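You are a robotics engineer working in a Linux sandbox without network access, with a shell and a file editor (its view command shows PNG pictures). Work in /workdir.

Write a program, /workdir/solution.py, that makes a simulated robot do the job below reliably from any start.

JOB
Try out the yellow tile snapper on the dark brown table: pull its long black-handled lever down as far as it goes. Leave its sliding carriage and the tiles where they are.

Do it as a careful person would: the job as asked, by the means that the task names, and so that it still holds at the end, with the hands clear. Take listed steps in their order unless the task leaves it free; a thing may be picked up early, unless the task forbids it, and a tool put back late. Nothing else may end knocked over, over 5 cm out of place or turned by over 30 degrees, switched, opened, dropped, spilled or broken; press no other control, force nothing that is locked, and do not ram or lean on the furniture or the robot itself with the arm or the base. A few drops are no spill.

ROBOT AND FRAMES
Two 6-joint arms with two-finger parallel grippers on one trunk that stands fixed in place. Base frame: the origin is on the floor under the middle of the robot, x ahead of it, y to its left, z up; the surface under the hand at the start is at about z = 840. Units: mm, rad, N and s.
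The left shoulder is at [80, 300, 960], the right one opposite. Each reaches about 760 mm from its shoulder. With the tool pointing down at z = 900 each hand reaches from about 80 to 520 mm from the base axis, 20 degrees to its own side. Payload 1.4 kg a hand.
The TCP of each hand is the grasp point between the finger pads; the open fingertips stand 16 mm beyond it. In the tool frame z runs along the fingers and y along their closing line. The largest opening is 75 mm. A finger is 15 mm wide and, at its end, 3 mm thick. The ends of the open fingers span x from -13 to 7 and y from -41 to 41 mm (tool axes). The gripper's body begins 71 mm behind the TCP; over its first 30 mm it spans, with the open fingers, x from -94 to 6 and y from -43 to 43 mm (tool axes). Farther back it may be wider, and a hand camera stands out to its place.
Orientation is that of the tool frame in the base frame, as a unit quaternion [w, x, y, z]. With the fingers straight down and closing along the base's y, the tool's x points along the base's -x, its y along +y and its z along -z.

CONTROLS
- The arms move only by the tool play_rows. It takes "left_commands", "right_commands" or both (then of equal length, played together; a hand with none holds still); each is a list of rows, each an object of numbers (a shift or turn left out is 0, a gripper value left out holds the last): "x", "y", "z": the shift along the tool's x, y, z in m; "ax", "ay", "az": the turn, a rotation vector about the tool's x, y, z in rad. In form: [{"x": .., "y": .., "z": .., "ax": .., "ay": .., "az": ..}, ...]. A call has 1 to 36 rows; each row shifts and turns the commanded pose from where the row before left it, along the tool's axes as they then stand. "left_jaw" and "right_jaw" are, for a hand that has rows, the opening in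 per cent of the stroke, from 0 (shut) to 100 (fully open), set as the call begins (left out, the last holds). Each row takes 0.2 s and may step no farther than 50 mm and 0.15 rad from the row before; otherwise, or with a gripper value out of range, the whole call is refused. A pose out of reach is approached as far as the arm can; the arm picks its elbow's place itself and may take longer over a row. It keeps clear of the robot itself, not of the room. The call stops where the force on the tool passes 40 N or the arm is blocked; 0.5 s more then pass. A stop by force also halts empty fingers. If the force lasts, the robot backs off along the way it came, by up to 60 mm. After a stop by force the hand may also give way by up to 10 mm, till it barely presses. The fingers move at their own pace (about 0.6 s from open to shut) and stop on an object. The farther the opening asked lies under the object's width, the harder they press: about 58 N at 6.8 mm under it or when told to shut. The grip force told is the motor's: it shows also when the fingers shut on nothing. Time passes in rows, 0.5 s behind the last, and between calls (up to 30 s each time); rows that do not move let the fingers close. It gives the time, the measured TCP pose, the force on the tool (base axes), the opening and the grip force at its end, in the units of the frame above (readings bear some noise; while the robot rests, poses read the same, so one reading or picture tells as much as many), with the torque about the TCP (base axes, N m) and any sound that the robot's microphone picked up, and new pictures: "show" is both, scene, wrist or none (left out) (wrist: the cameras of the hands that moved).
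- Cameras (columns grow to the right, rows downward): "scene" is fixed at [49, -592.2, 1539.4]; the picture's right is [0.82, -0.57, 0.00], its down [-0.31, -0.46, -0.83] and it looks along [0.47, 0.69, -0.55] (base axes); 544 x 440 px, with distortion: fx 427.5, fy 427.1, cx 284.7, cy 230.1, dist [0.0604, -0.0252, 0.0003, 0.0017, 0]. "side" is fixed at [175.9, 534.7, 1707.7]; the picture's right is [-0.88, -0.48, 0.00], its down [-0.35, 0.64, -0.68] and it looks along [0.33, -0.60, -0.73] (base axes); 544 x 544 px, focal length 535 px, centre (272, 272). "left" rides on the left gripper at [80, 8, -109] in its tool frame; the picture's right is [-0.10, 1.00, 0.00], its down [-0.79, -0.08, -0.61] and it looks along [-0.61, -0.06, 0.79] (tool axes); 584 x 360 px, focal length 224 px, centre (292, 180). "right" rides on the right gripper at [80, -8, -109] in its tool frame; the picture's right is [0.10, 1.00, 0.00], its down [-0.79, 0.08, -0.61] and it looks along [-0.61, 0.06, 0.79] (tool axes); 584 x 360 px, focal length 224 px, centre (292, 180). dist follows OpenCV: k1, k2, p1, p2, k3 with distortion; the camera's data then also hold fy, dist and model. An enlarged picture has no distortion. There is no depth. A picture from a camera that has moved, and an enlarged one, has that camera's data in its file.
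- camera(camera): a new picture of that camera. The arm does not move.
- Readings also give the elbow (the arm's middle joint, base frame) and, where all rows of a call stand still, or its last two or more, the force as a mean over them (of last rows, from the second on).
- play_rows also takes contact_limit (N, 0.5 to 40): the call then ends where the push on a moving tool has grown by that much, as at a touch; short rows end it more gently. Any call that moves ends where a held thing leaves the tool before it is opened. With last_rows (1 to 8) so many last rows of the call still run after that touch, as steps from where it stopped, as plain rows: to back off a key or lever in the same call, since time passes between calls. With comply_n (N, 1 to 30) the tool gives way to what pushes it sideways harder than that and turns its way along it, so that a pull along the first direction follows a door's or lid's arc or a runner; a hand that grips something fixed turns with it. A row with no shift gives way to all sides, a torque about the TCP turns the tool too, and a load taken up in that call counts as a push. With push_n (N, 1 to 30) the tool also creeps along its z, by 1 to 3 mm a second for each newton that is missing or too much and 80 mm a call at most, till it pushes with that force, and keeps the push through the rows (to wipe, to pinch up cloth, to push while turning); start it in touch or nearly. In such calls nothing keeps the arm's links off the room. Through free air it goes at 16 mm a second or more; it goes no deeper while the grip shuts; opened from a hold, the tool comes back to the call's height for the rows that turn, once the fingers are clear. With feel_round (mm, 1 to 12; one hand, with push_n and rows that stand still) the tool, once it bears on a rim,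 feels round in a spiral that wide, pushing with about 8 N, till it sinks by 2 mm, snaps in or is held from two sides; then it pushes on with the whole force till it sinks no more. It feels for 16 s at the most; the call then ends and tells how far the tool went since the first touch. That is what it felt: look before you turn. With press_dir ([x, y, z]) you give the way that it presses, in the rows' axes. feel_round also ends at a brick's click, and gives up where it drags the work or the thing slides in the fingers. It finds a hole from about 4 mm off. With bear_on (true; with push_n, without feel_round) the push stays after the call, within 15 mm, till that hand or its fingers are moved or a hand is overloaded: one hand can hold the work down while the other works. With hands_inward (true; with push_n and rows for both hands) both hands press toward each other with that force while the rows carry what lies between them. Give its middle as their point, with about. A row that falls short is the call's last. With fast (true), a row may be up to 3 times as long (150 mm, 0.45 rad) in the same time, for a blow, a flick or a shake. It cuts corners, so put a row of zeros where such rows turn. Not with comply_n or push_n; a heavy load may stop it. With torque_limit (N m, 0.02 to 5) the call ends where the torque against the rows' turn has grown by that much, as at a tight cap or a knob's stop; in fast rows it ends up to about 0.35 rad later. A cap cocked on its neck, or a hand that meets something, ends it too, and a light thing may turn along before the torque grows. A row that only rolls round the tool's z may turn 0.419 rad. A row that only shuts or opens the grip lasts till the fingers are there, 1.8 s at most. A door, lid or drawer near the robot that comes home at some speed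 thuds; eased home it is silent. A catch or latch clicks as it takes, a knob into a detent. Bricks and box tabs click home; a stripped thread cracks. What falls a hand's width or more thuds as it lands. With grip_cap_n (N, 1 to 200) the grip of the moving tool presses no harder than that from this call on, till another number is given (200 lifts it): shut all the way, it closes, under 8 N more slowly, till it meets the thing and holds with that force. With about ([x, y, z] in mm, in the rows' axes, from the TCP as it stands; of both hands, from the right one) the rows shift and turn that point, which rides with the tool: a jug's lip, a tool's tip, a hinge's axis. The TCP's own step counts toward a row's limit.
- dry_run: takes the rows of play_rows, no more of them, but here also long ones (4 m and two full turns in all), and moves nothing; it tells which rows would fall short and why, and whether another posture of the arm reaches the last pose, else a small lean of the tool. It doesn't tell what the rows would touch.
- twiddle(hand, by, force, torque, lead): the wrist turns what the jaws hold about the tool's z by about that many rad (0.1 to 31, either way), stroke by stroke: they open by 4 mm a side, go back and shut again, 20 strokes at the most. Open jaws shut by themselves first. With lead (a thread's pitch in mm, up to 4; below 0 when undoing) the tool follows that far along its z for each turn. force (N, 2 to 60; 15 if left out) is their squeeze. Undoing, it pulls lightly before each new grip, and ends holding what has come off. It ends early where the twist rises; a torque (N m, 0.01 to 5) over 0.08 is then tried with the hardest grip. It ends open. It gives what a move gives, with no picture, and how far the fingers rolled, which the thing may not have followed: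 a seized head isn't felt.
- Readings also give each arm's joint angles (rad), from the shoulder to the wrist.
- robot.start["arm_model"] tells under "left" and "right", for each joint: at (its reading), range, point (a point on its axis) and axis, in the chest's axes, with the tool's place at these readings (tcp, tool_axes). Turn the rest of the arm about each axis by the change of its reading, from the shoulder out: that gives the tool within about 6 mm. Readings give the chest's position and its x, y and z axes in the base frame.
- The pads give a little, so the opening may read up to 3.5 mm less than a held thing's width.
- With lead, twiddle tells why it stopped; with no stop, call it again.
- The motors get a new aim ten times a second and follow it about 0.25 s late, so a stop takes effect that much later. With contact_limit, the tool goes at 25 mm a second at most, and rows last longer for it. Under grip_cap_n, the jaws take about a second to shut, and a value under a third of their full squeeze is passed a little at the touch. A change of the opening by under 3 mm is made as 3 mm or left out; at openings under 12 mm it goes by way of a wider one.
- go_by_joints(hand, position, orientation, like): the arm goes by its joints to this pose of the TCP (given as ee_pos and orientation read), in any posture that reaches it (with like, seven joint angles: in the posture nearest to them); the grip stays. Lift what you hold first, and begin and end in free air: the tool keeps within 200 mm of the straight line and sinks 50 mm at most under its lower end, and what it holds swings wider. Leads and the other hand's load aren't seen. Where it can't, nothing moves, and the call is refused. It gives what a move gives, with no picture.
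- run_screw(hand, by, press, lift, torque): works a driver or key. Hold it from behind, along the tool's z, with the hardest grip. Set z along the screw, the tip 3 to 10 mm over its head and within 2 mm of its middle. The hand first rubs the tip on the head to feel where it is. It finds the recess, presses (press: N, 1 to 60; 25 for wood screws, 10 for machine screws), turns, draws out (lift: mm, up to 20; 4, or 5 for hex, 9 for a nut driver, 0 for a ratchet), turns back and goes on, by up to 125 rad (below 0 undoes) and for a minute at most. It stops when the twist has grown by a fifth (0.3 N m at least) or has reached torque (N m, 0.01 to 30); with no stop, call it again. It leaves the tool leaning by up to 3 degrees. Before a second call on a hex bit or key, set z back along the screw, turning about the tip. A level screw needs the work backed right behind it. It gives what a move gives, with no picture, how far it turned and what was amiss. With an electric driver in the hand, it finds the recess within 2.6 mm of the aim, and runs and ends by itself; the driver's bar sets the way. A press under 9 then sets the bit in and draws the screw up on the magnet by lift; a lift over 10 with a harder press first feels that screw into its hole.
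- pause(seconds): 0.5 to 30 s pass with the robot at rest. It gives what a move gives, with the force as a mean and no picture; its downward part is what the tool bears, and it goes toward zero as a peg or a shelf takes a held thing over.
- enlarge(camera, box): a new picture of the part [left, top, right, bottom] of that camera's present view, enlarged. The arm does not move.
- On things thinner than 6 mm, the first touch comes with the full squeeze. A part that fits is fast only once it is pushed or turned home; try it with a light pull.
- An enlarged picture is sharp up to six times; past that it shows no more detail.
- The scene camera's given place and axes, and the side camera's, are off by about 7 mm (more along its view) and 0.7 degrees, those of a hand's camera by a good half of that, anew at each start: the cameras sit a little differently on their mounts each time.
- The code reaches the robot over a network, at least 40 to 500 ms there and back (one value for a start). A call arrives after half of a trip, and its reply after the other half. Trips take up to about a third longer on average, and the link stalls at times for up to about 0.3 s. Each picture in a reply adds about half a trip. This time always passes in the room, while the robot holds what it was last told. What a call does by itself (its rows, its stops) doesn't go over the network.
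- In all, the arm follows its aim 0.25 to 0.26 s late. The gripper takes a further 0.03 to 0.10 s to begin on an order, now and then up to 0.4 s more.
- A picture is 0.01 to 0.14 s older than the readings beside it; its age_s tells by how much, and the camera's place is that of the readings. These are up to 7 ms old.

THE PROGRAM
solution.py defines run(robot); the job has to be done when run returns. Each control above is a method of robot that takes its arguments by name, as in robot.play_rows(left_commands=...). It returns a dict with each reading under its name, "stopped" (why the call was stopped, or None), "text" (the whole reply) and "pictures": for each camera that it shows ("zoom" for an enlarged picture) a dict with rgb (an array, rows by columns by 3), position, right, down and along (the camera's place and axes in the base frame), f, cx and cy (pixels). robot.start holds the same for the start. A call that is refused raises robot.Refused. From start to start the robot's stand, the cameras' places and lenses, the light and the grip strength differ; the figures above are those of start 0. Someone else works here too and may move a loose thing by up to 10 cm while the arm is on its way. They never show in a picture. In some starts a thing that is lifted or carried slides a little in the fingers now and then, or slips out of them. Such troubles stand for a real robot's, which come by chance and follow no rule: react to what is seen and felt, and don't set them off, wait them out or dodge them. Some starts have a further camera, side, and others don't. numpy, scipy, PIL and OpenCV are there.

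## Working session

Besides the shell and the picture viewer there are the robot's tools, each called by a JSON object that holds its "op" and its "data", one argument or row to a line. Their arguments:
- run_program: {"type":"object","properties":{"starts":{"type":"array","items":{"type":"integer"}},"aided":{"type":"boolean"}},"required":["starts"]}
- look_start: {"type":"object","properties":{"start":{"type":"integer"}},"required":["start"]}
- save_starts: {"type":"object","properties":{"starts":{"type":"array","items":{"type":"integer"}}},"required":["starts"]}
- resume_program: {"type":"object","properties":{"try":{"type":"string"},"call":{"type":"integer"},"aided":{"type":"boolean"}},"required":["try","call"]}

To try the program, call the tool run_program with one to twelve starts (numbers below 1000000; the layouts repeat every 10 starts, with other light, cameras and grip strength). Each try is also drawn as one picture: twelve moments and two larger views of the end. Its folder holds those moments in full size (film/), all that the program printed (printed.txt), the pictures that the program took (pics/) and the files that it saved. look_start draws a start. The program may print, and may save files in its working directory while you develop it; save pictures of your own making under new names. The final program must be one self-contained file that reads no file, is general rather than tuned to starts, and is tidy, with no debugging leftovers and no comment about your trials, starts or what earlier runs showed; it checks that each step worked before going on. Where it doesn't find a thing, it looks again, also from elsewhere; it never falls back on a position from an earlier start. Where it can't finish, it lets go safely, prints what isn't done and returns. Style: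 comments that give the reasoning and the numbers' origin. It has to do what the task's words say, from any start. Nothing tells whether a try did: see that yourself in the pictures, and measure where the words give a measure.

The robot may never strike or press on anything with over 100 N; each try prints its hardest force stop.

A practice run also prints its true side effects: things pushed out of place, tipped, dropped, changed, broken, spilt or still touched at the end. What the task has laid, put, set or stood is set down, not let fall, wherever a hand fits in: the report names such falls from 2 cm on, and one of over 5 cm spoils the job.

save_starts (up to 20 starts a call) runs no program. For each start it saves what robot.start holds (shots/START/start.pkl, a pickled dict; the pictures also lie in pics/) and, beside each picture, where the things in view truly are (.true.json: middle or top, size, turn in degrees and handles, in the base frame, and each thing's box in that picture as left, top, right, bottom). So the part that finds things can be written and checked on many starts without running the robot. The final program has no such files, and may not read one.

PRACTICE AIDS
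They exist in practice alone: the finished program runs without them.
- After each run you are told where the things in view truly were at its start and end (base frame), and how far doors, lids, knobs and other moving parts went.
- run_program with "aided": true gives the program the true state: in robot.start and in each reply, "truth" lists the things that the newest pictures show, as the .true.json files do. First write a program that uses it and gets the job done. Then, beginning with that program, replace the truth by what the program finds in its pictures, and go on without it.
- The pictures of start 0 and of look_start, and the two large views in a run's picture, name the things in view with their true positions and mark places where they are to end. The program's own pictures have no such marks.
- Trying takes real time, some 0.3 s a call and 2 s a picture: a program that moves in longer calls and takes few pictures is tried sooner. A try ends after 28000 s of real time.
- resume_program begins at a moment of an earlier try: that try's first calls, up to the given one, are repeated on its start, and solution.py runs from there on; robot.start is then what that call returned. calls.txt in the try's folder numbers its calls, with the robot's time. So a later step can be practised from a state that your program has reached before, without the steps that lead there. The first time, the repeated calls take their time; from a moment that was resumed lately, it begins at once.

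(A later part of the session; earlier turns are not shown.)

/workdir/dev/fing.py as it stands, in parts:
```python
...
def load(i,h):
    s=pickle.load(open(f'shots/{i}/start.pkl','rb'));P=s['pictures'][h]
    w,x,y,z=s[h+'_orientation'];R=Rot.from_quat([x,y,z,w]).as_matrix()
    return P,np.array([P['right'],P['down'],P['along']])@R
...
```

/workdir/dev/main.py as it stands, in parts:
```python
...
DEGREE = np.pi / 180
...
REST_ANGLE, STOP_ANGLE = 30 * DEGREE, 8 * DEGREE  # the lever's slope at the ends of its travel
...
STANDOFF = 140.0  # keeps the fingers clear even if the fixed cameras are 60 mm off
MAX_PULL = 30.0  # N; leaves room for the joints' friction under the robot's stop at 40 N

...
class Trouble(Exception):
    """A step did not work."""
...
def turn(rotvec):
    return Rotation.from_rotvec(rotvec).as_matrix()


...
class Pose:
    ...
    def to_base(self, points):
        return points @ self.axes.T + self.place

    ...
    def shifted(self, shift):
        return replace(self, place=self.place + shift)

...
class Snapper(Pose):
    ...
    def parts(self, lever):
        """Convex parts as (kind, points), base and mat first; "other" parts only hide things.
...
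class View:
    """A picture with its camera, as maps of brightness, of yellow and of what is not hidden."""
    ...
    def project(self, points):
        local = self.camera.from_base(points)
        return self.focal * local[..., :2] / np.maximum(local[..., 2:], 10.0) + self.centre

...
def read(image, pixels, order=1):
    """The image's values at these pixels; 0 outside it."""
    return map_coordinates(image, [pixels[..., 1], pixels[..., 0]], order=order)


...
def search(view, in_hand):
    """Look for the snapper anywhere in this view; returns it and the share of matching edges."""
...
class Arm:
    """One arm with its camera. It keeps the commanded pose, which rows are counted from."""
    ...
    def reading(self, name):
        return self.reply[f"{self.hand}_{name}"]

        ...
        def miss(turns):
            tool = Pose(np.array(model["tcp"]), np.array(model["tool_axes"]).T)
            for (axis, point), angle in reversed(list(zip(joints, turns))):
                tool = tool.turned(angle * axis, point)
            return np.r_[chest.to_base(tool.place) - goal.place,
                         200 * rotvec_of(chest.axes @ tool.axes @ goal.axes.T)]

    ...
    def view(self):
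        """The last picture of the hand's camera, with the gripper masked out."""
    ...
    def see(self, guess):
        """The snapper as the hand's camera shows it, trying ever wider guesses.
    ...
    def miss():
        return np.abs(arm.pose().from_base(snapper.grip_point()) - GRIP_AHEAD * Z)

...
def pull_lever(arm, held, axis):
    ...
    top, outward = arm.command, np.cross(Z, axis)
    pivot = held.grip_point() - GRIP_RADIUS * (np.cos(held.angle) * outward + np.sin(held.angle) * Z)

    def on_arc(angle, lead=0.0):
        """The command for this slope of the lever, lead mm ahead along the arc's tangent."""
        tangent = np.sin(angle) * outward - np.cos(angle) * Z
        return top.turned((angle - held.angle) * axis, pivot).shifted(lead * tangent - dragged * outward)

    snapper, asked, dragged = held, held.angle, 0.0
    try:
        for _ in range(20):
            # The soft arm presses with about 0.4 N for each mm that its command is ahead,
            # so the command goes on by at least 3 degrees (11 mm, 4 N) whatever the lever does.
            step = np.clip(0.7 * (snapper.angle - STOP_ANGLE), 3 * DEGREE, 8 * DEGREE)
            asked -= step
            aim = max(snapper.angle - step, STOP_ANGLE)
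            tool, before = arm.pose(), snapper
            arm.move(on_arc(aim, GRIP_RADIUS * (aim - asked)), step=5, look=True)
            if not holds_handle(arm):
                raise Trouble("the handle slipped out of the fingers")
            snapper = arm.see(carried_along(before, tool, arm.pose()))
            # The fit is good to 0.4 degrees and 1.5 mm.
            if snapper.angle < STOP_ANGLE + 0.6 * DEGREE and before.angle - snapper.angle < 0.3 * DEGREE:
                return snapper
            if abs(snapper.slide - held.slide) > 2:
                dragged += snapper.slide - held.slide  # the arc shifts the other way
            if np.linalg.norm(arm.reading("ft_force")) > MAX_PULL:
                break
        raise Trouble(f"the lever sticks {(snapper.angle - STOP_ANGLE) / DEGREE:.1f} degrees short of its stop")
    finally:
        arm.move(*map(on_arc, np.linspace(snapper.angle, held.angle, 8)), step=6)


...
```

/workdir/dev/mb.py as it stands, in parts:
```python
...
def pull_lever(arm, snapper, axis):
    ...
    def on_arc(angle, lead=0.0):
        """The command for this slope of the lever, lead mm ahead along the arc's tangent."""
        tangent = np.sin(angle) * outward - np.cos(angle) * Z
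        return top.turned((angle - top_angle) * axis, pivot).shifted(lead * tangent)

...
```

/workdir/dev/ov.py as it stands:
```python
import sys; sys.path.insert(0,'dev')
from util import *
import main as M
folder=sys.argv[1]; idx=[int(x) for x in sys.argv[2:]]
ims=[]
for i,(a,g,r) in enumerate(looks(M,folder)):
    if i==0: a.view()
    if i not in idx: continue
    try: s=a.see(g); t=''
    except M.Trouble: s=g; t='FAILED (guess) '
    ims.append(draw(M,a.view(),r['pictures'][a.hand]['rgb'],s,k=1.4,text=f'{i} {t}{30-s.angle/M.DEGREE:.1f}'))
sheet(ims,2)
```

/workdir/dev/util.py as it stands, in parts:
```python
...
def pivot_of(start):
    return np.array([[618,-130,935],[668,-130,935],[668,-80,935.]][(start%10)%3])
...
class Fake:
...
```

View /workdir/runs/008_start21/film.png

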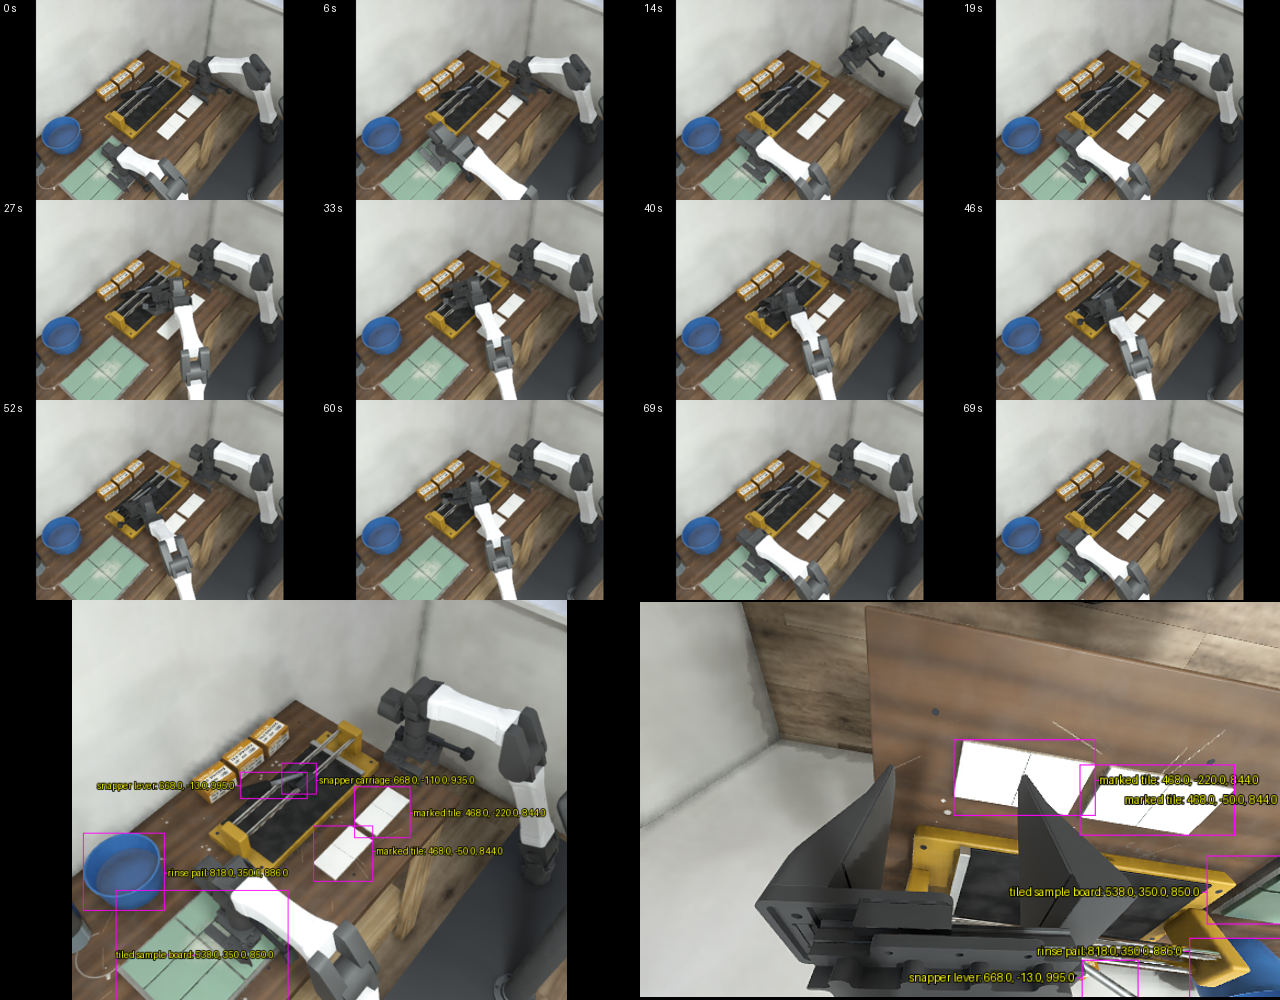

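```bash
cd /workdir && tail -14 runs/008_start21/dbg.txt | sed 's/q\[\([0-9.]*\)[^]]*\]/q\1/' | cut -c1-170; python dev/ov.py runs/008_start21 8 11
```

```text
  grip left [27. 15.] [ 674.9   51.4 1027.6] [ 2.3  2.  -0.4] shift [ 0. -3.  1.] 0.2s
  t29 q0.93 ang -0.30 sl -30.3 [-0.0, 0.0] h[-0.8 -2.8 62.5] w75.2 F[-5.7, 2.7, -1.1] lag[-2.9  2.5  2.5][0.3 0.3 0.1] tilt[2.2 1.9 0. ]
  t31 q0.93 ang -0.32 sl -29.9 [-0.0, 0.0] h[ 0.4  1.3 17.2] w75.2 F[-6.3, 3.5, -1.7] lag[-1.5  1.8  2.4][0.2 0.2 0. ] tilt[2.2 1.9 0.1]
  t33 q0.91 ang -0.30 sl -30.1 [-0.0, 0.0] h[ 0.6 -3.2  5.6] w75.2 F[-4.7, 2.2, -0.8] lag[-0.9 -0.4  5.7][-0.4 -0.5  0.2] tilt[2.1 2.  0. ]
  t35 q0.92 ang -0.16 sl -30.3 [0.1, 0.0] h[ 0.3 -0.   5.4] w27.6 F[-4.2, 1.6, 0.1] lag[-2.1  0.7  2.5][0.  0.1 0.2] tilt[2.1 2.1 0. ]
  t38 q0.98 ang 5.92 sl -30.7 [6.2, 0.0] h[0.4 0.  5.8] w27.6 F[3.1, -4.2, 3.7] lag[-2.7 -1.8  7.8][ 1.7 -0.6  0.4] tilt[ 1.8  2.3 -0.1]
  t40 q0.95 ang 11.97 sl -30.9 [12.1, 0.0] h[-0.2  0.   6. ] w27.6 F[1.2, -2.8, 5.0] lag[-2.7 -2.9 14. ][ 1.6 -1.4  0. ] tilt[ 1.7  2.4 -0.2]
  t43 q0.89 ang 17.07 sl -31.2 [17.2, 0.0] h[0.1 0.1 6.1] w27.6 F[-1.2, -2.5, 5.4] lag[-2.7 -3.3 20.5][ 1.6 -2.   0.3] tilt[ 1.9  2.5 -0.1]
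  t46 q0.96 ang 18.69 sl -31.2 [18.9, 0.1] h[0.2 0.2 6. ] w27.2 F[-2.9, -2.7, 4.8] lag[-2.7 -3.9 26.8][ 1.5 -2.   0.4] tilt[ 1.8  2.5 -0.1]
  t48 q0.96 ang 19.84 sl -31.3 [20.0, 0.1] h[-0.1 -0.   6. ] w27.2 F[-6.7, -0.1, 7.6] lag[-2.4 -4.2 32.8][ 1.5 -2.5  0.5] tilt[ 1.8  2.6 -0.1]
  t50 q0.92 ang 20.84 sl -31.3 [21.0, 0.1] h[0.2 0.3 5.7] w27.2 F[-10.3, 1.5, 7.5] lag[-2.4 -5.3 39.7][ 0.9 -2.8  0.5] tilt[ 1.9  2.6 -0.1]
  t52 q0.9 ang 21.86 sl -31.4 [22.0, 0.1] h[0.3 0.  5.4] w27.2 F[-12.9, 1.7, 10.4] lag[-2.  -6.2 46.3][ 0.3 -3.5  0.8] tilt[ 1.9  2.6 -0. ]
  t54 q0.96 ang 21.84 sl -31.4 [22.0, 0.2] h[ 0.1 -0.   5.2] w27.2 F[-17.2, 3.8, 11.8] lag[-1.4 -7.9 56.3][ 0.1 -4.5  0.7] tilt[ 1.9  2.7 -0.1]
  t62 q0.93 ang -0.36 sl -30.0 [-0.0, 0.2] h[-1.1 -0.6  2.9] w75.2 F[-0.8, 0.4, -0.4] lag[-0.5  0.6  3.1][-0.2 -0.1 -0.3] tilt[ 2.1  1.9 -0.1]
```

View /workdir/dev/c.jpg

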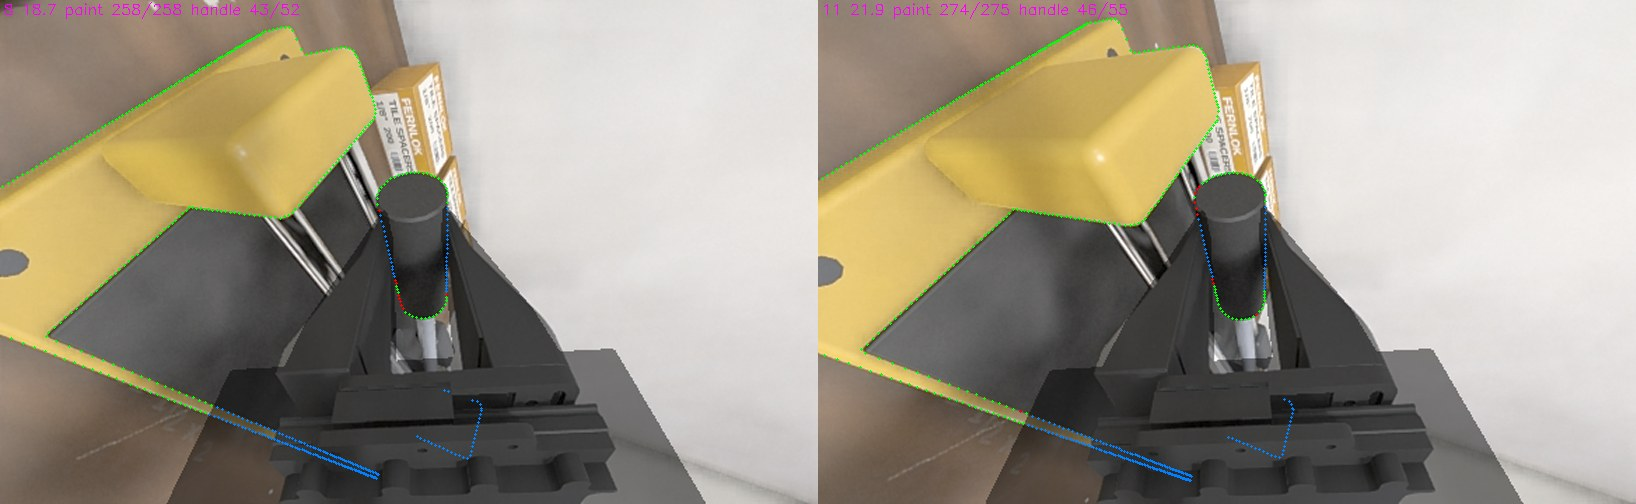

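```bash
cd /workdir && cat > dev/j.py <<'EOF'
import sys; sys.path.insert(0,'dev')
from util import *
for f in sys.argv[1:]:
    log=pickle.load(open(f+'/log.pkl','rb'))
    print(f); 
    if f==sys.argv[1]: print(np.array(log[0][2]['arm_model']['left']['range']).T)
    for n,k,o in log:
        if n=='play_rows' and o['left_width']<40:
            T=[t['now'] for t in o.get('truth',[]) if t['name']=='snapper lever']
            print(T,np.array(o['left_joint angles']),np.array(o['left_ee_pos']),o['left_ft_force'],o['left_ft_torque'],o['left_gripper_force'], o['text'][:0])
print(o['text'])
EOF
python dev/j.py runs/008_start21 runs/007_start3 runs/007_start12
```

```text
runs/008_start21
[[-2.58 -1.54  0.    0.03 -1.54  0.03 -2.06]
 [ 3.02  2.06  0.    3.05  1.54  3.11  2.06]]
[0.1] [ 0.56  0.99  0.    0.65  0.59  2.06 -1.74] [ 673.6   50.2 1033.6] [-4.2, 1.6, 0.1] [0.05, 0.65, 0.3] 52.6 
[6.2] [ 0.54  0.88  0.    0.93  0.38  1.98 -1.68] [ 673.1   60.5 1013.1] [3.1, -4.2, 3.7] [0.31, 0.28, 0.04] 53.7 
[12.1] [ 0.51  0.83  0.    1.11  0.2   1.91 -1.62] [673.2  68.6 992. ] [1.2, -2.8, 5.0] [0.29, 0.3, -0.06] 52.8 
[17.2] [ 0.49  0.81  0.    1.22  0.08  1.85 -1.56] [673.2  73.2 973.8] [-1.2, -2.5, 5.4] [0.27, 0.29, -0.08] 53.1 
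[18.9] [ 0.48  0.81  0.    1.25  0.04  1.84 -1.54] [673.2  74.4 967.7] [-2.9, -2.7, 4.8] [0.24, 0.34, 0.0] 53.1 
[20.0] [ 0.48  0.81  0.    1.28 -0.    1.83 -1.53] [673.6  75.3 963. ] [-6.7, -0.1, 7.6] [0.28, 0.17, -0.11] 53.1 
[21.0] [ 0.48  0.81  0.    1.29 -0.03  1.82 -1.52] [673.6  75.6 959.1] [-10.3, 1.5, 7.5] [0.14, 0.44, -0.09] 53.3 
[22.0] [ 0.48  0.81  0.    1.32 -0.07  1.82 -1.51] [674.   76.2 955. ] [-12.9, 1.7, 10.4] [0.1, 0.42, -0.14] 52.6 
[22.0] [ 0.48  0.81  0.    1.34 -0.11  1.82 -1.52] [674.6  76.  954.3] [-17.2, 3.8, 11.8] [0.0, 0.32, -0.51] 53.2 
[-0.0] [ 0.56  0.98  0.    0.67  0.57  2.04 -1.75] [ 674.7   49.5 1033.3] [-5.2, 2.9, 0.5] [-0.22, -0.23, -0.42] 53.4 
runs/007_start3
[-0.0] [ 0.62  0.77  0.    0.96  0.59  2.1  -1.57] [ 617.8   53.5 1037.1] [-5.5, 2.5, 0.7] [-0.04, -0.04, 0.01] 55.5 
[6.8] [ 0.58  0.69  0.    1.17  0.42  2.01 -1.51] [ 618.1   64.6 1015.1] [2.5, -4.5, 4.3] [0.25, 0.35, 0.16] 55.6 
[13.3] [ 0.55  0.65  0.    1.33  0.25  1.93 -1.45] [618.   72.2 992.3] [2.2, -4.4, 4.9] [0.25, 0.41, 0.05] 55.8 
[18.4] [ 0.53  0.63  0.    1.44  0.12  1.87 -1.41] [618.   76.7 973.7] [-2.0, -2.0, 4.0] [0.1, 0.19, -0.1] 55.7 
[20.6] [ 0.52  0.63  0.    1.48  0.07  1.84 -1.39] [618.1  77.9 965.9] [-0.8, -3.6, 5.5] [0.16, 0.42, 0.08] 55.9 
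[21.5] [ 0.52  0.63  0.    1.5   0.04  1.83 -1.38] [618.   78.4 962.2] [-3.5, -1.4, 8.2] [0.08, 0.54, -0.03] 56.4 
[22.0] [ 0.52  0.63  0.    1.53 -0.01  1.83 -1.38] [618.5  78.5 959.6] [-6.0, -1.2, 8.3] [0.11, 0.62, -0.03] 55.7 
[22.0] [ 0.52  0.63  0.    1.55 -0.04  1.84 -1.39] [619.2  78.5 958.9] [-9.8, 0.7, 11.2] [-0.1, 0.44, -0.39] 55.8 
[-0.0] [ 0.61  0.76  0.    0.97  0.58  2.09 -1.57] [ 618.5   53.2 1036.9] [-7.6, 5.9, -0.7] [-0.1, -0.34, -0.25] 56.6 
runs/007_start12
[0.1] [ 0.5   0.81  0.    0.88  0.55  2.02 -1.63] [ 660.8   97.8 1049. ] [1.8, -1.7, 2.3] [-0.05, 0.43, 0.1] 55.3 
[6.8] [ 0.47  0.74  0.    1.07  0.39  1.93 -1.57] [ 661.1  108.8 1027.5] [3.3, -2.3, 4.2] [0.11, 0.21, -0.19] 54.4 
[14.1] [ 0.43  0.7   0.    1.23  0.24  1.83 -1.5 ] [ 661.5  117.4 1002.7] [3.1, -2.5, 5.6] [-0.03, 0.45, -0.23] 55.1 
[19.6] [ 0.41  0.69  0.    1.33  0.13  1.77 -1.44] [661.6 121.9 983.6] [3.3, -1.6, 5.1] [-0.02, 0.82, -0.21] 55.3 
[22.0] [ 0.4   0.69  0.    1.37  0.08  1.75 -1.42] [661.7 123.3 974.6] [3.4, -0.9, 5.2] [0.07, 0.77, -0.05] 54.9 
[22.0] [ 0.4   0.68  0.    1.39  0.04  1.75 -1.42] [661.6 123.3 974.1] [0.2, -2.0, 7.3] [0.11, 0.91, -0.12] 55.2 
[-0.0] [ 0.5   0.8   0.    0.9   0.53  2.01 -1.65] [ 660.7   97.9 1049. ] [-7.8, 3.8, 0.6] [-0.04, -0.56, -0.3] 55.4 
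time: 43.9
left_ee_pos: [398.8, 304.2, 986.0]
left_orientation: [-0.003, 0.003, 1.0, 0.004]
left_ft_force: [0.0, -0.8, -1.0]
left_mean force: [3.72, -0.18, 0.97]
left_ft_torque: [0.05, -0.02, -0.04]
left_width: 75.0
left_gripper_force: 0.0
left_joint angles: [-0.005, 0.447, 0.0, 1.255, 1.449, 1.58, -0.012]
left_elbow: [194.0, 300.9, 1198.1]
right_ee_pos: [397.0, -301.9, 884.3]
right_orientation: [-0.001, -0.002, 1.0, -0.003]
right_ft_force: [-0.7, -0.6, 1.0]
right_mean force: [0.18, -0.11, 0.05]
right_ft_torque: [-0.01, 0.01, 0.0]
right_width: 75.0
right_gripper_force: 0.0
right_joint angles: [-0.002, 0.468, 0.0, 1.628, 1.045, 1.578, -0.005]
right_elbow: [198.9, -300.0, 1196.0]
left joints allow a turn about the tool's z of: [2.094, -2.094]
chest position: [0.1, -0.0, 959.9]
chest axes: [[1.0, 0.0, 0.0], [0.0, 1.0, 0.0], [0.0, 0.0, 1.0]]
```

```bash
cd /workdir && python - <<'EOF'
s=open('/workdir/dev/main.py').read()
old=s[s.index("            # The fit is good to 0.4 degrees and 1.5 mm."):s.index("        raise Trouble(f\"the lever sticks")]
new='''            # The fit is good to 0.4 degrees and 1.5 mm.
            stands = before.angle - snapper.angle < 0.3 * DEGREE
            spent = np.linalg.norm(arm.reading("ft_force")) > MAX_PULL
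            if snapper.angle < STOP_ANGLE + 0.6 * DEGREE and (stands or spent):
                return snapper
            if spent:
                break
            if abs(snapper.slide - held.slide) > 2:
                dragged += snapper.slide - held.slide  # the arc shifts the other way
'''
s=s.replace(old,new)
s=s.replace("MAX_PULL = 30.0  # N; leaves room for the joints' friction under the robot's stop at 40 N","MAX_PULL = 34.0  # N; one step of the pull under the robot's own stop at 40 N")
open('/workdir/dev/main.py','w').write(s)
EOF
cat > dev/provokeB.py <<'EOF'

# provoke: a different trouble by the sub-millimetre digits of the start
_run2 = run
def run(robot):
    global choose_grip, holds_handle
    import os
    mode = MODES.pop(round(robot.start['pictures']['scene']['position'][0], 1))
    print('MODE', mode)
    mv = Arm.move
    state = {'n': 0}
    if mode == 'drag':
        def move(self, *poses, **k):
            if self.reading('width') < 40: poses = [p.shifted(-30 * Y) for p in poses]
            return mv(self, *poses, **k)
        Arm.move = move
    if mode == 'right':
        cg = choose_grip
        choose_grip = lambda arms, s: cg([a for a in arms if a.hand == 'right'], s)
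    if mode == 'slip':
        def move(self, *poses, **k):
            if self.reading('width') < 40 and poses:
                state['n'] += 1
                if state['n'] == 2: k['jaw'] = 60
            return mv(self, *poses, **k)
        Arm.move = move
    if mode == 'stop':
        def move(self, *poses, **k):
            if self.reading('width') < 40 and poses:
                state['n'] += 1
                if state['n'] == 4: poses = [p.shifted(-130 * Z) for p in poses]
            return mv(self, *poses, **k)
        Arm.move = move
    _run2(robot)
EOF
python - <<'EOF'
import pickle
m={}
for st,mode in ((23,'drag'),(24,'right'),(25,'slip'),(26,'stop'),(27,'right')):
    S=pickle.load(open(f'/workdir/shots/{st}/start.pkl','rb'))
    m[round(float(S['pictures']['scene']['position'][0]),1)]=mode
open('/workdir/dev/provokeB.py','a').write(f'MODES = {m}\n'); print(m)
EOF
cat dev/main.py dev/wrap.py dev/provokeB.py > solution.py; python -c "import solution"
```

```text
{-116.1: 'drag', 111.3: 'right', 62.3: 'slip', 130.8: 'stop', 66.8: 'right'}
```

{"op": "run_program", "data": {
  "starts": [23,24,25,26,27],
  "aided": true
}}

```text
start 23: the program ran to its end; ended at 44 s after 14 calls; force stops 0; side effects: none; picture: runs/009_start23/film.png
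truly, at the start (base frame, mm): snapper lever middle [618.0, -12.0, 995.0], turned to -0.0 degrees (shut 0.0, open 22.0); marked tile middle [418.0, -220.0, 844.0], turned -90.0 degrees; tiled sample board middle [488.0, 350.0, 850.0], turned -90.0 degrees; marked tile middle [418.0, -50.0, 844.0], turned -90.0 degrees; snapper carriage middle [618.0, -110.0, 935.0], slid to 0.0 (shut 0.0, open 150.0); rinse pail middle [768.0, 350.0, 886.0], turned -90.0 degrees; mixing pail middle [428.0, 720.0, 906.0], turned -90.0 degrees; water beaker middle [758.0, 530.0, 916.0], turned -90.0 degrees; tile spacer box middle [828.0, -210.0, 866.0], turned -85.0 degrees
truly, at the end (base frame, mm): snapper lever middle [618.0, -13.0, 995.0], turned to -0.0 degrees (shut 0.0, open 22.0); marked tile middle [418.0, -220.0, 844.0], turned -90.0 degrees; tiled sample board middle [488.0, 350.0, 850.0], turned -90.0 degrees; marked tile middle [418.0, -50.0, 844.0], turned -90.0 degrees; snapper carriage middle [618.0, -111.0, 935.0], slid to 0.6 (shut 0.0, open 150.0); rinse pail middle [768.0, 350.0, 886.0], turned -90.0 degrees; mixing pail middle [428.0, 720.0, 906.0], turned -90.0 degrees; water beaker middle [758.0, 530.0, 916.0], turned -90.0 degrees; tile spacer box middle [828.0, -210.0, 866.0], turned -85.0 degrees
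truly, parts that move: snapper lever turns from 0 (shut) to 22 (open) degrees: -0 at the start, -0 to 22 on the way, -0 at the end; snapper carriage slides from 0 (shut) to 150 (open) mm: 0 at the start, 0 to 0.6 on the way, 0.6 at the end
MODE drag
The lever went down by 22.0 degrees, to its stop.
The carriage stayed in its place.

start 24: the program ran to its end; ended at 37 s after 12 calls; force stops 0; side effects: snapper lever was not taken as far as it goes; picture: runs/009_start24/film.png
truly, at the start (base frame, mm): snapper lever middle [668.0, -12.0, 995.0], turned to -0.0 degrees (shut 0.0, open 22.0); marked tile middle [468.0, -220.0, 844.0], turned -90.0 degrees; tiled sample board middle [538.0, 350.0, 850.0], turned -90.0 degrees; marked tile middle [468.0, -50.0, 844.0], turned -90.0 degrees; snapper carriage middle [668.0, -110.0, 935.0], slid to 0.0 (shut 0.0, open 150.0); rinse pail middle [818.0, 350.0, 886.0], turned -90.0 degrees; mixing pail middle [478.0, 720.0, 906.0], turned -90.0 degrees
truly, at the end (base frame, mm): snapper lever middle [668.0, -12.0, 995.0], turned to -0.0 degrees (shut 0.0, open 22.0); marked tile middle [468.0, -220.0, 844.0], turned -90.0 degrees; tiled sample board middle [538.0, 350.0, 850.0], turned -90.0 degrees; marked tile middle [468.0, -50.0, 844.0], turned -90.0 degrees; snapper carriage middle [668.0, -110.0, 935.0], slid to 0.0 (shut 0.0, open 150.0); rinse pail middle [818.0, 350.0, 886.0], turned -90.0 degrees; mixing pail middle [478.0, 720.0, 906.0], turned -90.0 degrees
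truly, parts that move: snapper lever turns from 0 (shut) to 22 (open) degrees: -0 at the start, -0 to -0 on the way, -0 at the end; snapper carriage slides from 0 (shut) to 150 (open) mm: 0 at the start, 0 to 0 on the way, 0 at the end
MODE right
Looking again, since the lever is out of reach.
Looking again, since the lever is out of reach.
Looking again, since the lever is out of reach.
Not done: the lever was not pulled down to its stop; the lever is out of reach.

start 25: the program ran to its end; ended at 95 s after 30 calls; force stops 0; side effects: none; picture: runs/009_start25/film.png
truly, at the start (base frame, mm): snapper lever middle [668.0, 38.0, 995.0], turned to -0.0 degrees (shut 0.0, open 22.0); marked tile middle [468.0, -170.0, 844.0], turned -90.0 degrees; tiled sample board middle [538.0, 400.0, 850.0], turned -90.0 degrees; marked tile middle [468.0, 0.0, 844.0], turned -90.0 degrees; snapper carriage middle [668.0, -60.0, 935.0], slid to 0.0 (shut 0.0, open 150.0); rinse pail middle [818.0, 400.0, 886.0], turned -90.0 degrees
truly, at the end (base frame, mm): snapper lever middle [668.0, 37.0, 995.0], turned to -0.0 degrees (shut 0.0, open 22.0); marked tile middle [468.0, -170.0, 844.0], turned -90.0 degrees; tiled sample board middle [538.0, 400.0, 850.0], turned -90.0 degrees; marked tile middle [468.0, 0.0, 844.0], turned -90.0 degrees; snapper carriage middle [668.0, -60.0, 935.0], slid to 0.2 (shut 0.0, open 150.0); rinse pail middle [818.0, 400.0, 886.0], turned -90.0 degrees
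truly, parts that move: snapper lever turns from 0 (shut) to 22 (open) degrees: -0 at the start, -0 to 22 on the way, -0 at the end; snapper carriage slides from 0 (shut) to 150 (open) mm: 0 at the start, 0 to 0.2 on the way, 0.2 at the end
MODE slip
Looking again, since the handle slipped out of the fingers.
The lever went down by 21.9 degrees, to its stop.
The carriage stayed in its place.

start 26: the program ran to its end; ended at 99 s after 31 calls; force stops 1, the hardest at 44 N; side effects: none; picture: runs/009_start26/film.png
truly, at the start (base frame, mm): snapper lever middle [618.0, -12.0, 995.0], turned to -0.0 degrees (shut 0.0, open 22.0); marked tile middle [418.0, -220.0, 844.0], turned -90.0 degrees; tiled sample board middle [488.0, 350.0, 850.0], turned -90.0 degrees; marked tile middle [418.0, -50.0, 844.0], turned -90.0 degrees; snapper carriage middle [618.0, -110.0, 935.0], slid to 0.0 (shut 0.0, open 150.0); rinse pail middle [768.0, 350.0, 886.0], turned -90.0 degrees; mixing pail middle [428.0, 720.0, 906.0], turned -90.0 degrees; water beaker middle [758.0, 530.0, 916.0], turned -90.0 degrees; tile spacer box middle [828.0, -210.0, 866.0], turned -85.0 degrees; grout powder tub middle [658.0, 670.0, 891.0], turned -90.0 degrees
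truly, at the end (base frame, mm): snapper lever middle [618.0, -13.0, 995.0], turned to -0.0 degrees (shut 0.0, open 22.0); tiled sample board middle [488.0, 350.0, 850.0], turned -90.0 degrees; marked tile middle [418.0, -220.0, 844.0], turned -90.0 degrees; marked tile middle [418.0, -50.0, 844.0], turned -90.0 degrees; snapper carriage middle [618.0, -110.0, 935.0], slid to 0.2 (shut 0.0, open 150.0); rinse pail middle [768.0, 350.0, 886.0], turned -90.0 degrees; water beaker middle [758.0, 530.0, 916.0], turned -90.0 degrees; mixing pail middle [428.0, 720.0, 906.0], turned -90.0 degrees
truly, parts that move: snapper lever turns from 0 (shut) to 22 (open) degrees: -0 at the start, -0 to 22 on the way, -0 at the end; snapper carriage slides from 0 (shut) to 150 (open) mm: 0 at the start, 0 to 0.2 on the way, 0.2 at the end
MODE stop
STOP stopped in row 25 (left hand): the force on the tool passed its limit at 44 N (the readings are from after the stop); the commanded pose is now the measured one
Looking again, since the left arm stopped: stopped in row 25 (left hand): the force on the tool passed its limit at 44 N (the readings are from after the stop); the commanded pose is now the measured one.
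The lever went down by 22.0 degrees, to its stop.
The carriage stayed in its place.

start 27: the program ran to its end; ended at 36 s after 12 calls; force stops 0; side effects: snapper lever was not taken as far as it goes; picture: runs/009_start27/film.png
truly, at the start (base frame, mm): snapper lever middle [668.0, -12.0, 995.0], turned to -0.0 degrees (shut 0.0, open 22.0); marked tile middle [468.0, -220.0, 844.0], turned -90.0 degrees; tiled sample board middle [538.0, 350.0, 850.0], turned -90.0 degrees; marked tile middle [468.0, -50.0, 844.0], turned -90.0 degrees; snapper carriage middle [668.0, -110.0, 935.0], slid to 0.0 (shut 0.0, open 150.0); rinse pail middle [818.0, 350.0, 886.0], turned -90.0 degrees; mixing pail middle [478.0, 720.0, 906.0], turned -90.0 degrees
truly, at the end (base frame, mm): snapper lever middle [668.0, -12.0, 995.0], turned to -0.0 degrees (shut 0.0, open 22.0); marked tile middle [468.0, -220.0, 844.0], turned -90.0 degrees; tiled sample board middle [538.0, 350.0, 850.0], turned -90.0 degrees; marked tile middle [468.0, -50.0, 844.0], turned -90.0 degrees; snapper carriage middle [668.0, -110.0, 935.0], slid to 0.0 (shut 0.0, open 150.0); mixing pail middle [478.0, 720.0, 906.0], turned -90.0 degrees; rinse pail middle [818.0, 350.0, 886.0], turned -90.0 degrees
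truly, parts that move: snapper lever turns from 0 (shut) to 22 (open) degrees: -0 at the start, -0 to -0 on the way, -0 at the end; snapper carriage slides from 0 (shut) to 150 (open) mm: 0 at the start, 0 to 0 on the way, 0 at the end
MODE right
Looking again, since the lever is out of reach.
Looking again, since the lever is out of reach.
Looking again, since the lever is out of reach.
Not done: the lever was not pulled down to its stop; the lever is out of reach.
```

```bash
cd /workdir && python - <<'EOF'
s=open('/workdir/dev/main.py').read()
s=s.replace('''            if abs(snapper.slide - held.slide) > 2:
                dragged += snapper.slide - held.slide  # the arc shifts the other way
''','')
s=s.replace(".shifted(lead * tangent - dragged * outward)",".shifted(lead * tangent)")
s=s.replace("snapper, asked, dragged = held, held.angle, 0.0","snapper, asked = held, held.angle")
s=s.replace("            # The fit is good to 0.4 degrees and 1.5 mm.\n            stands = before.angle - snapper.angle < 0.3 * DEGREE\n","            stands = before.angle - snapper.angle < 0.3 * DEGREE\n")
s=s.replace("            if snapper.angle < STOP_ANGLE + 0.6 * DEGREE and (stands or spent):\n","            if snapper.angle < STOP_ANGLE + 0.6 * DEGREE and (stands or spent):  # the fit is good to 0.4\n")
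open('/workdir/dev/main.py','w').write(s)
EOF
cat > dev/reach.py <<'EOF'
import sys; sys.path.insert(0,'dev')
from util import *
import main as M
S=pickle.load(open('shots/1/start.pkl','rb'))
arms=[M.Arm(Fake(S),h) for h in M.HANDS]
for yaw in (0,np.pi):
  print('yaw',yaw,'pivot y across');ys=(-330,-230,-180,-130,-80,0,100,230) if not yaw else (130,80)
  print('    ',*[f'{y:8d}' for y in ys])
  for x in (520,570,618,668,690,710,730):
    row=[]
    for y in ys:
        R=M.turn(yaw*M.Z)
        sn=M.Snapper(np.array([x,y,840.])+R@[0,30,0],R,-30)
        try: a,g=M.choose_grip(arms,sn); row.append(f'{a.hand[0]} {g[1]/M.DEGREE:2.0f}/{g[2]/M.DEGREE:2.0f} ')
        except M.Trouble: row.append('   --   ')
    print(x,' ',*row)
EOF
python dev/reach.py
```

```text
yaw 0 pivot y across
         -330     -230     -180     -130      -80        0      100      230
520   l 27/40  l 33/15  l 33/15  l 33/15  l 33/15  l 33/15  l 33/15     --   
570      --    l 33/25  l 33/15  l 33/15  l 33/15  l 33/15  l 33/15     --   
618      --    l 27/40  l 33/15  l 33/15  l 33/15  l 33/15  l 33/15     --   
668      --       --    l 24/25  l 30/15  l 33/15  l 33/15  l 33/15     --   
690      --       --       --    l 27/25  l 33/25  l 33/15  l 33/15     --   
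710      --       --       --    l 20/15  l 27/15  l 33/15  l 33/15     --   
730      --       --       --       --    l 20/15  l 30/15  l 33/15     --   
yaw 3.141592653589793 pivot y across
          130       80
520   r 33/15  r 33/15 
570   r 33/15  r 33/15 
618   r 33/15  r 33/15 
668   r 30/15  r 33/15 
690   r 27/25  r 33/25 
710   r 20/15  r 27/15 
730      --    r 20/15 
```

```bash
cd /workdir && sed -n '/^def fit/,/^def best_fit/p;/^    def see/,$p' dev/main.py; python -m pyflakes dev/main.py 2>&1 | head; awk 'length>115' dev/main.py; wc -l dev/main.py
```

```text
def fit(view, guess, leeway, lever=True):
    """Draw the model onto the picture's edges; returns it with the share of them that match."""
    def changed(sigmas):
        change = sigmas * leeway
        body = guess.turned(change[:3], guess.to_base(RAIL_Z * Z)).shifted(change[3:6])
        return replace(body, slide=guess.slide + change[6], angle=guess.angle + change[7])

    def misses(sigmas):
        new = changed(sigmas)
        carried = (spots - now.on_lever(0.0)) @ turn((new.angle - now.angle) * X).T + new.on_lever(0.0)
        at = view.project(new.to_base(np.where(on_handle[:, None], carried, spots)))
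        miss = ((at - edges) * normals).sum(1) * found
        miss /= np.hypot(1, miss / (0.3 * reach))  # stray edges count little
        return np.r_[miss, sigmas[:6], sigmas[6:] * (100 if reach > 8 else 1)]  # the body settles first

    sigmas = np.zeros(8)
    for reach in (12, 12, 8, 8, 5, 3, 3):
        now = changed(sigmas)
        spots, normals, on_handle = outline(view, now, lever)
        pixels = view.project(now.to_base(spots))
        edges, found = nearest_edges(view, pixels, normals, on_handle, reach)
        sigmas = least_squares(misses, sigmas, bounds=(-3, 3), max_nfev=15).x

    # The black handle has no edge against the black mat, so such spots count neither way.
    # Of paint and handle the worse counts, and a few visible spots are no proof.
    seen = (read(view.unhidden, pixels) > 0.5) & ~(on_handle & ~found & (read(view.light, pixels) < 0.45))
    hit = seen & found & (np.linalg.norm(edges - pixels, axis=1) < 1.5)
    groups = [(~on_handle, 100), (on_handle, 20)] if lever else [(~on_handle, 100)]
    return changed(sigmas), min((hit & group).sum() / max((seen & group).sum(), least) for group, least in groups)


def best_fit(view, guesses, leeway, lever=True):
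    def see(self, guess):
        """The snapper as the hand's camera shows it, trying ever wider guesses.

        The result shares the errors of the arm's readings, so it is right relative to the hand.
        """
        view = self.view()
        snapper, match = fit(view, guess, HAND_LEEWAY)
        if match < 0.9:  # the camera may point amiss
            snapper, match = best_fit(view, [snapper, *aimed(view, guess)], HAND_LEEWAY)
        if match < 0.9:  # a rail or the rim of the handle's cap may have passed for its outline
            levers = [replace(snapper, slide=guess.slide + shift, angle=guess.angle + slope * DEGREE)
                      for shift, slope in ((0, 0), (8, 0), (0, -3), (0, 3))]
            snapper, match = best_fit(view, [snapper, *levers], HAND_LEEWAY)
        if match < 0.6:  # shadows and blur cost a true fit up to a third of its edges
            raise Trouble("the hand's camera does not show the snapper with its handle")
        return snapper


# ---------------------------------------------------------------- the job

def grip_pose(snapper, grip, back=0.0):
    """The tool across the handle, its camera toward the free end, drawn back by so many mm."""
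    side, tilt, lean = grip
    along = unit(snapper.on_lever(1.0) - snapper.on_lever(0.0))
    inward = np.cos(tilt) * side * X - np.sin(tilt) * np.cross(X, along)
    closing = np.cross(inward, along)
    pointing = np.cos(lean) * inward - np.sin(lean) * along
    axes = snapper.axes @ np.column_stack([np.cross(closing, pointing), closing, pointing])
    return Pose(snapper.grip_point() - (GRIP_AHEAD + back) * axes[:, 2], axes)


def choose_grip(arms, snapper):
    """The nearest arm and its steepest grip that reach the whole stroke with 20 mm to spare."""
    side = -np.sign(snapper.from_base(np.zeros(3))[0]) or 1.0  # from the robot's side
    down = replace(snapper, angle=STOP_ANGLE)
    for arm in sorted(arms, key=lambda arm: np.linalg.norm(arm.raised.place - snapper.grip_point())):
        for grip in grid([side], GRIP_TILTS, GRIP_LEANS):
            poses = grip_pose(snapper, grip, -20), grip_pose(down, grip, -20), grip_pose(snapper, grip, STANDOFF)
            if all(arm.reaches(pose) for pose in poses):
                return arm, grip
    raise Trouble("the lever is out of reach")


def holds_handle(arm):
    return abs(arm.reading("width") - 2 * HANDLE_RADIUS) < 5  # the pads give by up to 3.5 mm


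def take_handle(arm, snapper, grip):
    """Close in on the handle, looking again at each step, and shut the fingers on it.

    The steps shrink so as not to overshoot: turning back lets the joints' play and friction
    throw the hand about. Sideways the shutting fingers centre it, but the depth has to be right.
    """
    def miss():
        return np.abs(arm.pose().from_base(snapper.grip_point()) - GRIP_AHEAD * Z)

    for back in [50, 15] + [0] * 10:
        arm.steer(grip_pose(snapper, grip, back), step=12 + back / 4, look=True)
        snapper = arm.see(snapper)
        if np.all(miss() < (10, 9, 3.5)):
            arm.move(jaw=0, look=True)
            snapper = arm.see(snapper)
            if holds_handle(arm) and miss()[2] < 6:
                return snapper
            arm.move(jaw=100)
    raise Trouble("the fingers got no good hold of the handle")


def carried_along(snapper, before, after):
    """Where the snapper should appear after the hand that holds its lever has moved.

    The handle keeps its place in the fingers; the body has turned under it.
    """
    def slope(tool):
        _, along, up = snapper.from_base(tool.place) - snapper.on_lever(0.0)
        return np.arctan2(up, along)

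    angle = np.clip(snapper.angle + slope(after) - slope(before), STOP_ANGLE, REST_ANGLE)
    body = snapper.turned((snapper.angle - angle) * snapper.axes[:, 0], snapper.pivot())
    return Snapper(after.to_base(before.from_base(body.place)), after.axes @ before.axes.T @ body.axes,
                   snapper.slide, angle)


def pull_lever(arm, held, axis):
    """Lead the held lever down until it stands at its stop, then ease it up again.

    The arm's readings tell shifts far better than tilts, so the arc is laid about the
    level axis given, through the handle as the hand's camera has placed it.
    """
    top, outward = arm.command, np.cross(Z, axis)
    pivot = held.grip_point() - GRIP_RADIUS * (np.cos(held.angle) * outward + np.sin(held.angle) * Z)

    def on_arc(angle, lead=0.0):
        """The command for this slope of the lever, lead mm ahead along the arc's tangent."""
        tangent = np.sin(angle) * outward - np.cos(angle) * Z
        return top.turned((angle - held.angle) * axis, pivot).shifted(lead * tangent)

    snapper, asked = held, held.angle
    try:
        for _ in range(20):
            # The soft arm presses with about 0.4 N for each mm that its command is ahead,
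            # so the command goes on by at least 3 degrees (11 mm, 4 N) whatever the lever does.
            step = np.clip(0.7 * (snapper.angle - STOP_ANGLE), 3 * DEGREE, 8 * DEGREE)
            asked -= step
            aim = max(snapper.angle - step, STOP_ANGLE)
            tool, before = arm.pose(), snapper
            arm.move(on_arc(aim, GRIP_RADIUS * (aim - asked)), step=5, look=True)
            if not holds_handle(arm):
                raise Trouble("the handle slipped out of the fingers")
            snapper = arm.see(carried_along(before, tool, arm.pose()))
            stands = before.angle - snapper.angle < 0.3 * DEGREE
            spent = np.linalg.norm(arm.reading("ft_force")) > MAX_PULL
            if snapper.angle < STOP_ANGLE + 0.6 * DEGREE and (stands or spent):  # the fit is good to 0.4
                return snapper
            if spent:
                break
        raise Trouble(f"the lever sticks {(snapper.angle - STOP_ANGLE) / DEGREE:.1f} degrees short of its stop")
    finally:
        arm.move(*map(on_arc, np.linspace(snapper.angle, held.angle, 8)), step=6)


def report(arm, held, down):
    """Tell how far the lever went and, from a last look, whether the carriage stayed."""
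    print(f"The lever went down by {(held.angle - down.angle) / DEGREE:.1f} degrees, to its stop.")
    try:
        shift = abs(arm.see(held).slide - held.slide)
        print("The carriage stayed in its place." if shift < 3 else f"Amiss: the carriage moved by {shift:.0f} mm.")
    except Trouble as trouble:
        print(f"The carriage could not be checked at the end: {trouble}.")


def try_out(arms, rough):
    """One go at the lever. Whatever happens, the hand lets go and leaves the way it came."""
    arm, grip = choose_grip(arms, rough)
    way_back = [arm.raised]
    try:
        arm.move(grip_pose(rough, grip, STANDOFF), jaw=100, look=True)
        snapper = arm.see(rough)
        _, grip = choose_grip([arm], snapper)
        way_back.insert(0, grip_pose(snapper, grip, STANDOFF))
        held = take_handle(arm, snapper, grip)
        down = pull_lever(arm, held, unit(rough.axes[:, 0] * (1, 1, 0)))
        arm.move(jaw=100, look=True)
        report(arm, held, down)
    finally:
        arm.withdraw(*way_back)


def sightings(robot, arms):
    """Rough places of the snapper: first from the start's pictures, then from new viewpoints."""
    fixed = [name for name in robot.start["pictures"] if name not in HANDS]
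    yield max((search(View(robot.start["pictures"][name]), False) for name in fixed), key=lambda found: found[1])
    # Tilted forward at this height, a hand's camera takes in the whole depth of the table.
    for inward, tilt in ((0.0, 38 * DEGREE), (120.0, 45 * DEGREE)):
        found = []
        for arm in arms:
            place = arm.raised.place + (30, -np.sign(arm.raised.place[1]) * inward, 120)
            arm.move(Pose(place, turn(-tilt * Y) @ arm.raised.axes), jaw=100, look=True)
            found.append(search(arm.view(), True))
            arm.move(arm.raised)
        found += [search(View(robot.camera(camera=name)["pictures"][name]), False) for name in fixed]
        yield max(found, key=lambda found: found[1])


def run(robot):
    arms = [Arm(robot, hand) for hand in HANDS]
    problem = "the snapper was not found"
    try:
        for rough, match in sightings(robot, arms):
            if match < 0.35:  # an arm may hide more than half of it
                continue
            try:
                return try_out(arms, rough)
            except Trouble as trouble:
                problem = trouble
                print(f"Looking again, since {trouble}.")
    except Trouble as trouble:
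        problem = trouble
    print(f"Not done: the lever was not pulled down to its stop; {problem}.")
python3.13: No module named pyflakes
        print("The carriage stayed in its place." if shift < 3 else f"Amiss: the carriage moved by {shift:.0f} mm.")
673 dev/main.py
```

```bash
cd /workdir && python - <<'EOF'
s=open('/workdir/dev/main.py').read()
s=s.replace('''        print("The carriage stayed in its place." if shift < 3 else f"Amiss: the carriage moved by {shift:.0f} mm.")
''','''        moved = shift > 3  # twice what two fits may differ by
        print(f"Amiss: the carriage moved by {shift:.0f} mm." if moved else "The carriage stayed in its place.")
''')
s=s.replace('''            if snapper.angle < STOP_ANGLE + 0.6 * DEGREE and (stands or spent):  # the fit is good to 0.4
''','''            is_down = snapper.angle < STOP_ANGLE + 0.6 * DEGREE  # the fit is good to 0.4 degrees
            if is_down and (stands or spent):
''')
s=s.replace('''        if np.all(miss() < (10, 9, 3.5)):
''','''        if np.all(miss() < (10, 9, 3.5)):  # along the handle, across it and in depth
''')
open('/workdir/dev/main.py','w').write(s)
EOF
cat > dev/t4.py <<'EOF'
import sys,warnings; sys.path.insert(0,'dev')
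from util import *
import main as M
from dataclasses import replace
warnings.simplefilter('error')
for st in range(6):
    S=pickle.load(open(f'shots/{st}/start.pkl','rb'))
    g=M.Snapper(pivot_of(st)+[0,30,-95],np.eye(3),-30)
    out=[]
    for c in ('scene','side'):
        P=dict(S['pictures'][c]); v=M.View(P)
        pts=np.vstack([p for _,p in g.parts(True)])
        hull=cv2.convexHull(np.round(v.project(g.to_base(pts))).astype(np.int32))
        rgb=np.array(P['rgb']); cv2.fillConvexPoly(rgb,hull,(80,55,40)); cv2.polylines(rgb,[hull],True,(80,55,40),25)
        out.append(round(float(M.search(M.View({**P,'rgb':rgb}),False)[1]),2))
    if st<2:
        for val in (0,255):
            out.append(M.search(M.View({**P,'rgb':np.full_like(rgb,val)}),False)[1])
        a=M.Arm(Fake(S),'left')
        out.append(round(float(M.search(a.view(),True)[1]),2))
        for gg in (g, g.shifted(np.array([0,0,2000.])), g.shifted(np.array([-250,350,0.])), g.shifted(np.array([-2000,0,0.]))):
            try: a.see(gg); out.append('seen')
            except M.Trouble: out.append('trouble')
    print(st,out)
EOF
python dev/t4.py
```

```text
0 [0.0, 0.0, np.float64(0.0), np.float64(0.0), 0.0, 'trouble', 'trouble', 'trouble', 'trouble']
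1 [0.0, 0.0, np.float64(0.0), np.float64(0.0), 0.0, 'trouble', 'trouble', 'trouble', 'trouble']
2 [0.0, 0.0]
3 [0.0, 0.0]
4 [0.03, 0.0]
5 [0.0, 0.0]Exception ignored in: <_io.FileIO name='shots/0/start.pkl' mode='rb' closefd=True>
Traceback (most recent call last):
  File "/workdir/dev/t4.py", line 7, in <module>
    S=pickle.load(open(f'shots/{st}/start.pkl','rb'))
ResourceWarning: unclosed file <_io.BufferedReader name='shots/0/start.pkl'>
Exception ignored in: <_io.FileIO name='shots/1/start.pkl' mode='rb' closefd=True>
Traceback (most recent call last):
  File "/workdir/dev/t4.py", line 7, in <module>
    S=pickle.load(open(f'shots/{st}/start.pkl','rb'))
ResourceWarning: unclosed file <_io.BufferedReader name='shots/1/start.pkl'>
Exception ignored in: <_io.FileIO name='shots/2/start.pkl' mode='rb' closefd=True>
Traceback (most recent call last):
  File "/workdir/dev/t4.py", line 7, in <module>
    S=pickle.load(open(f'shots/{st}/start.pkl','rb'))
ResourceWarning: unclosed file <_io.BufferedReader name='shots/2/start.pkl'>
Exception ignored in: <_io.FileIO name='shots/3/start.pkl' mode='rb' closefd=True>
Traceback (most recent call last):
  File "/workdir/dev/t4.py", line 7, in <module>
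    S=pickle.load(open(f'shots/{st}/start.pkl','rb'))
ResourceWarning: unclosed file <_io.BufferedReader name='shots/3/start.pkl'>
Exception ignored in: <_io.FileIO name='shots/4/start.pkl' mode='rb' closefd=True>
Traceback (most recent call last):
  File "/workdir/dev/t4.py", line 7, in <module>
    S=pickle.load(open(f'shots/{st}/start.pkl','rb'))
ResourceWarning: unclosed file <_io.BufferedReader name='shots/4/start.pkl'>
Exception ignored in: <_io.FileIO name='shots/5/start.pkl' mode='rb' closefd=True>
Traceback (most recent call last):
  File "/workdir/dev/t4.py", line 7, in <module>
    S=pickle.load(open(f'shots/{st}/start.pkl','rb'))
ResourceWarning: unclosed file <_io.BufferedReader name='shots/5/start.pkl'>
```

```bash
cd /workdir && cp dev/main.py solution.py && python -c "import solution" && grep -n -i -E "truth|pickle|open\(|debug|trial" solution.py; md5sum solution.py
```

```text
5b3f8d350fc814d84429838aeb42319e  solution.py
```

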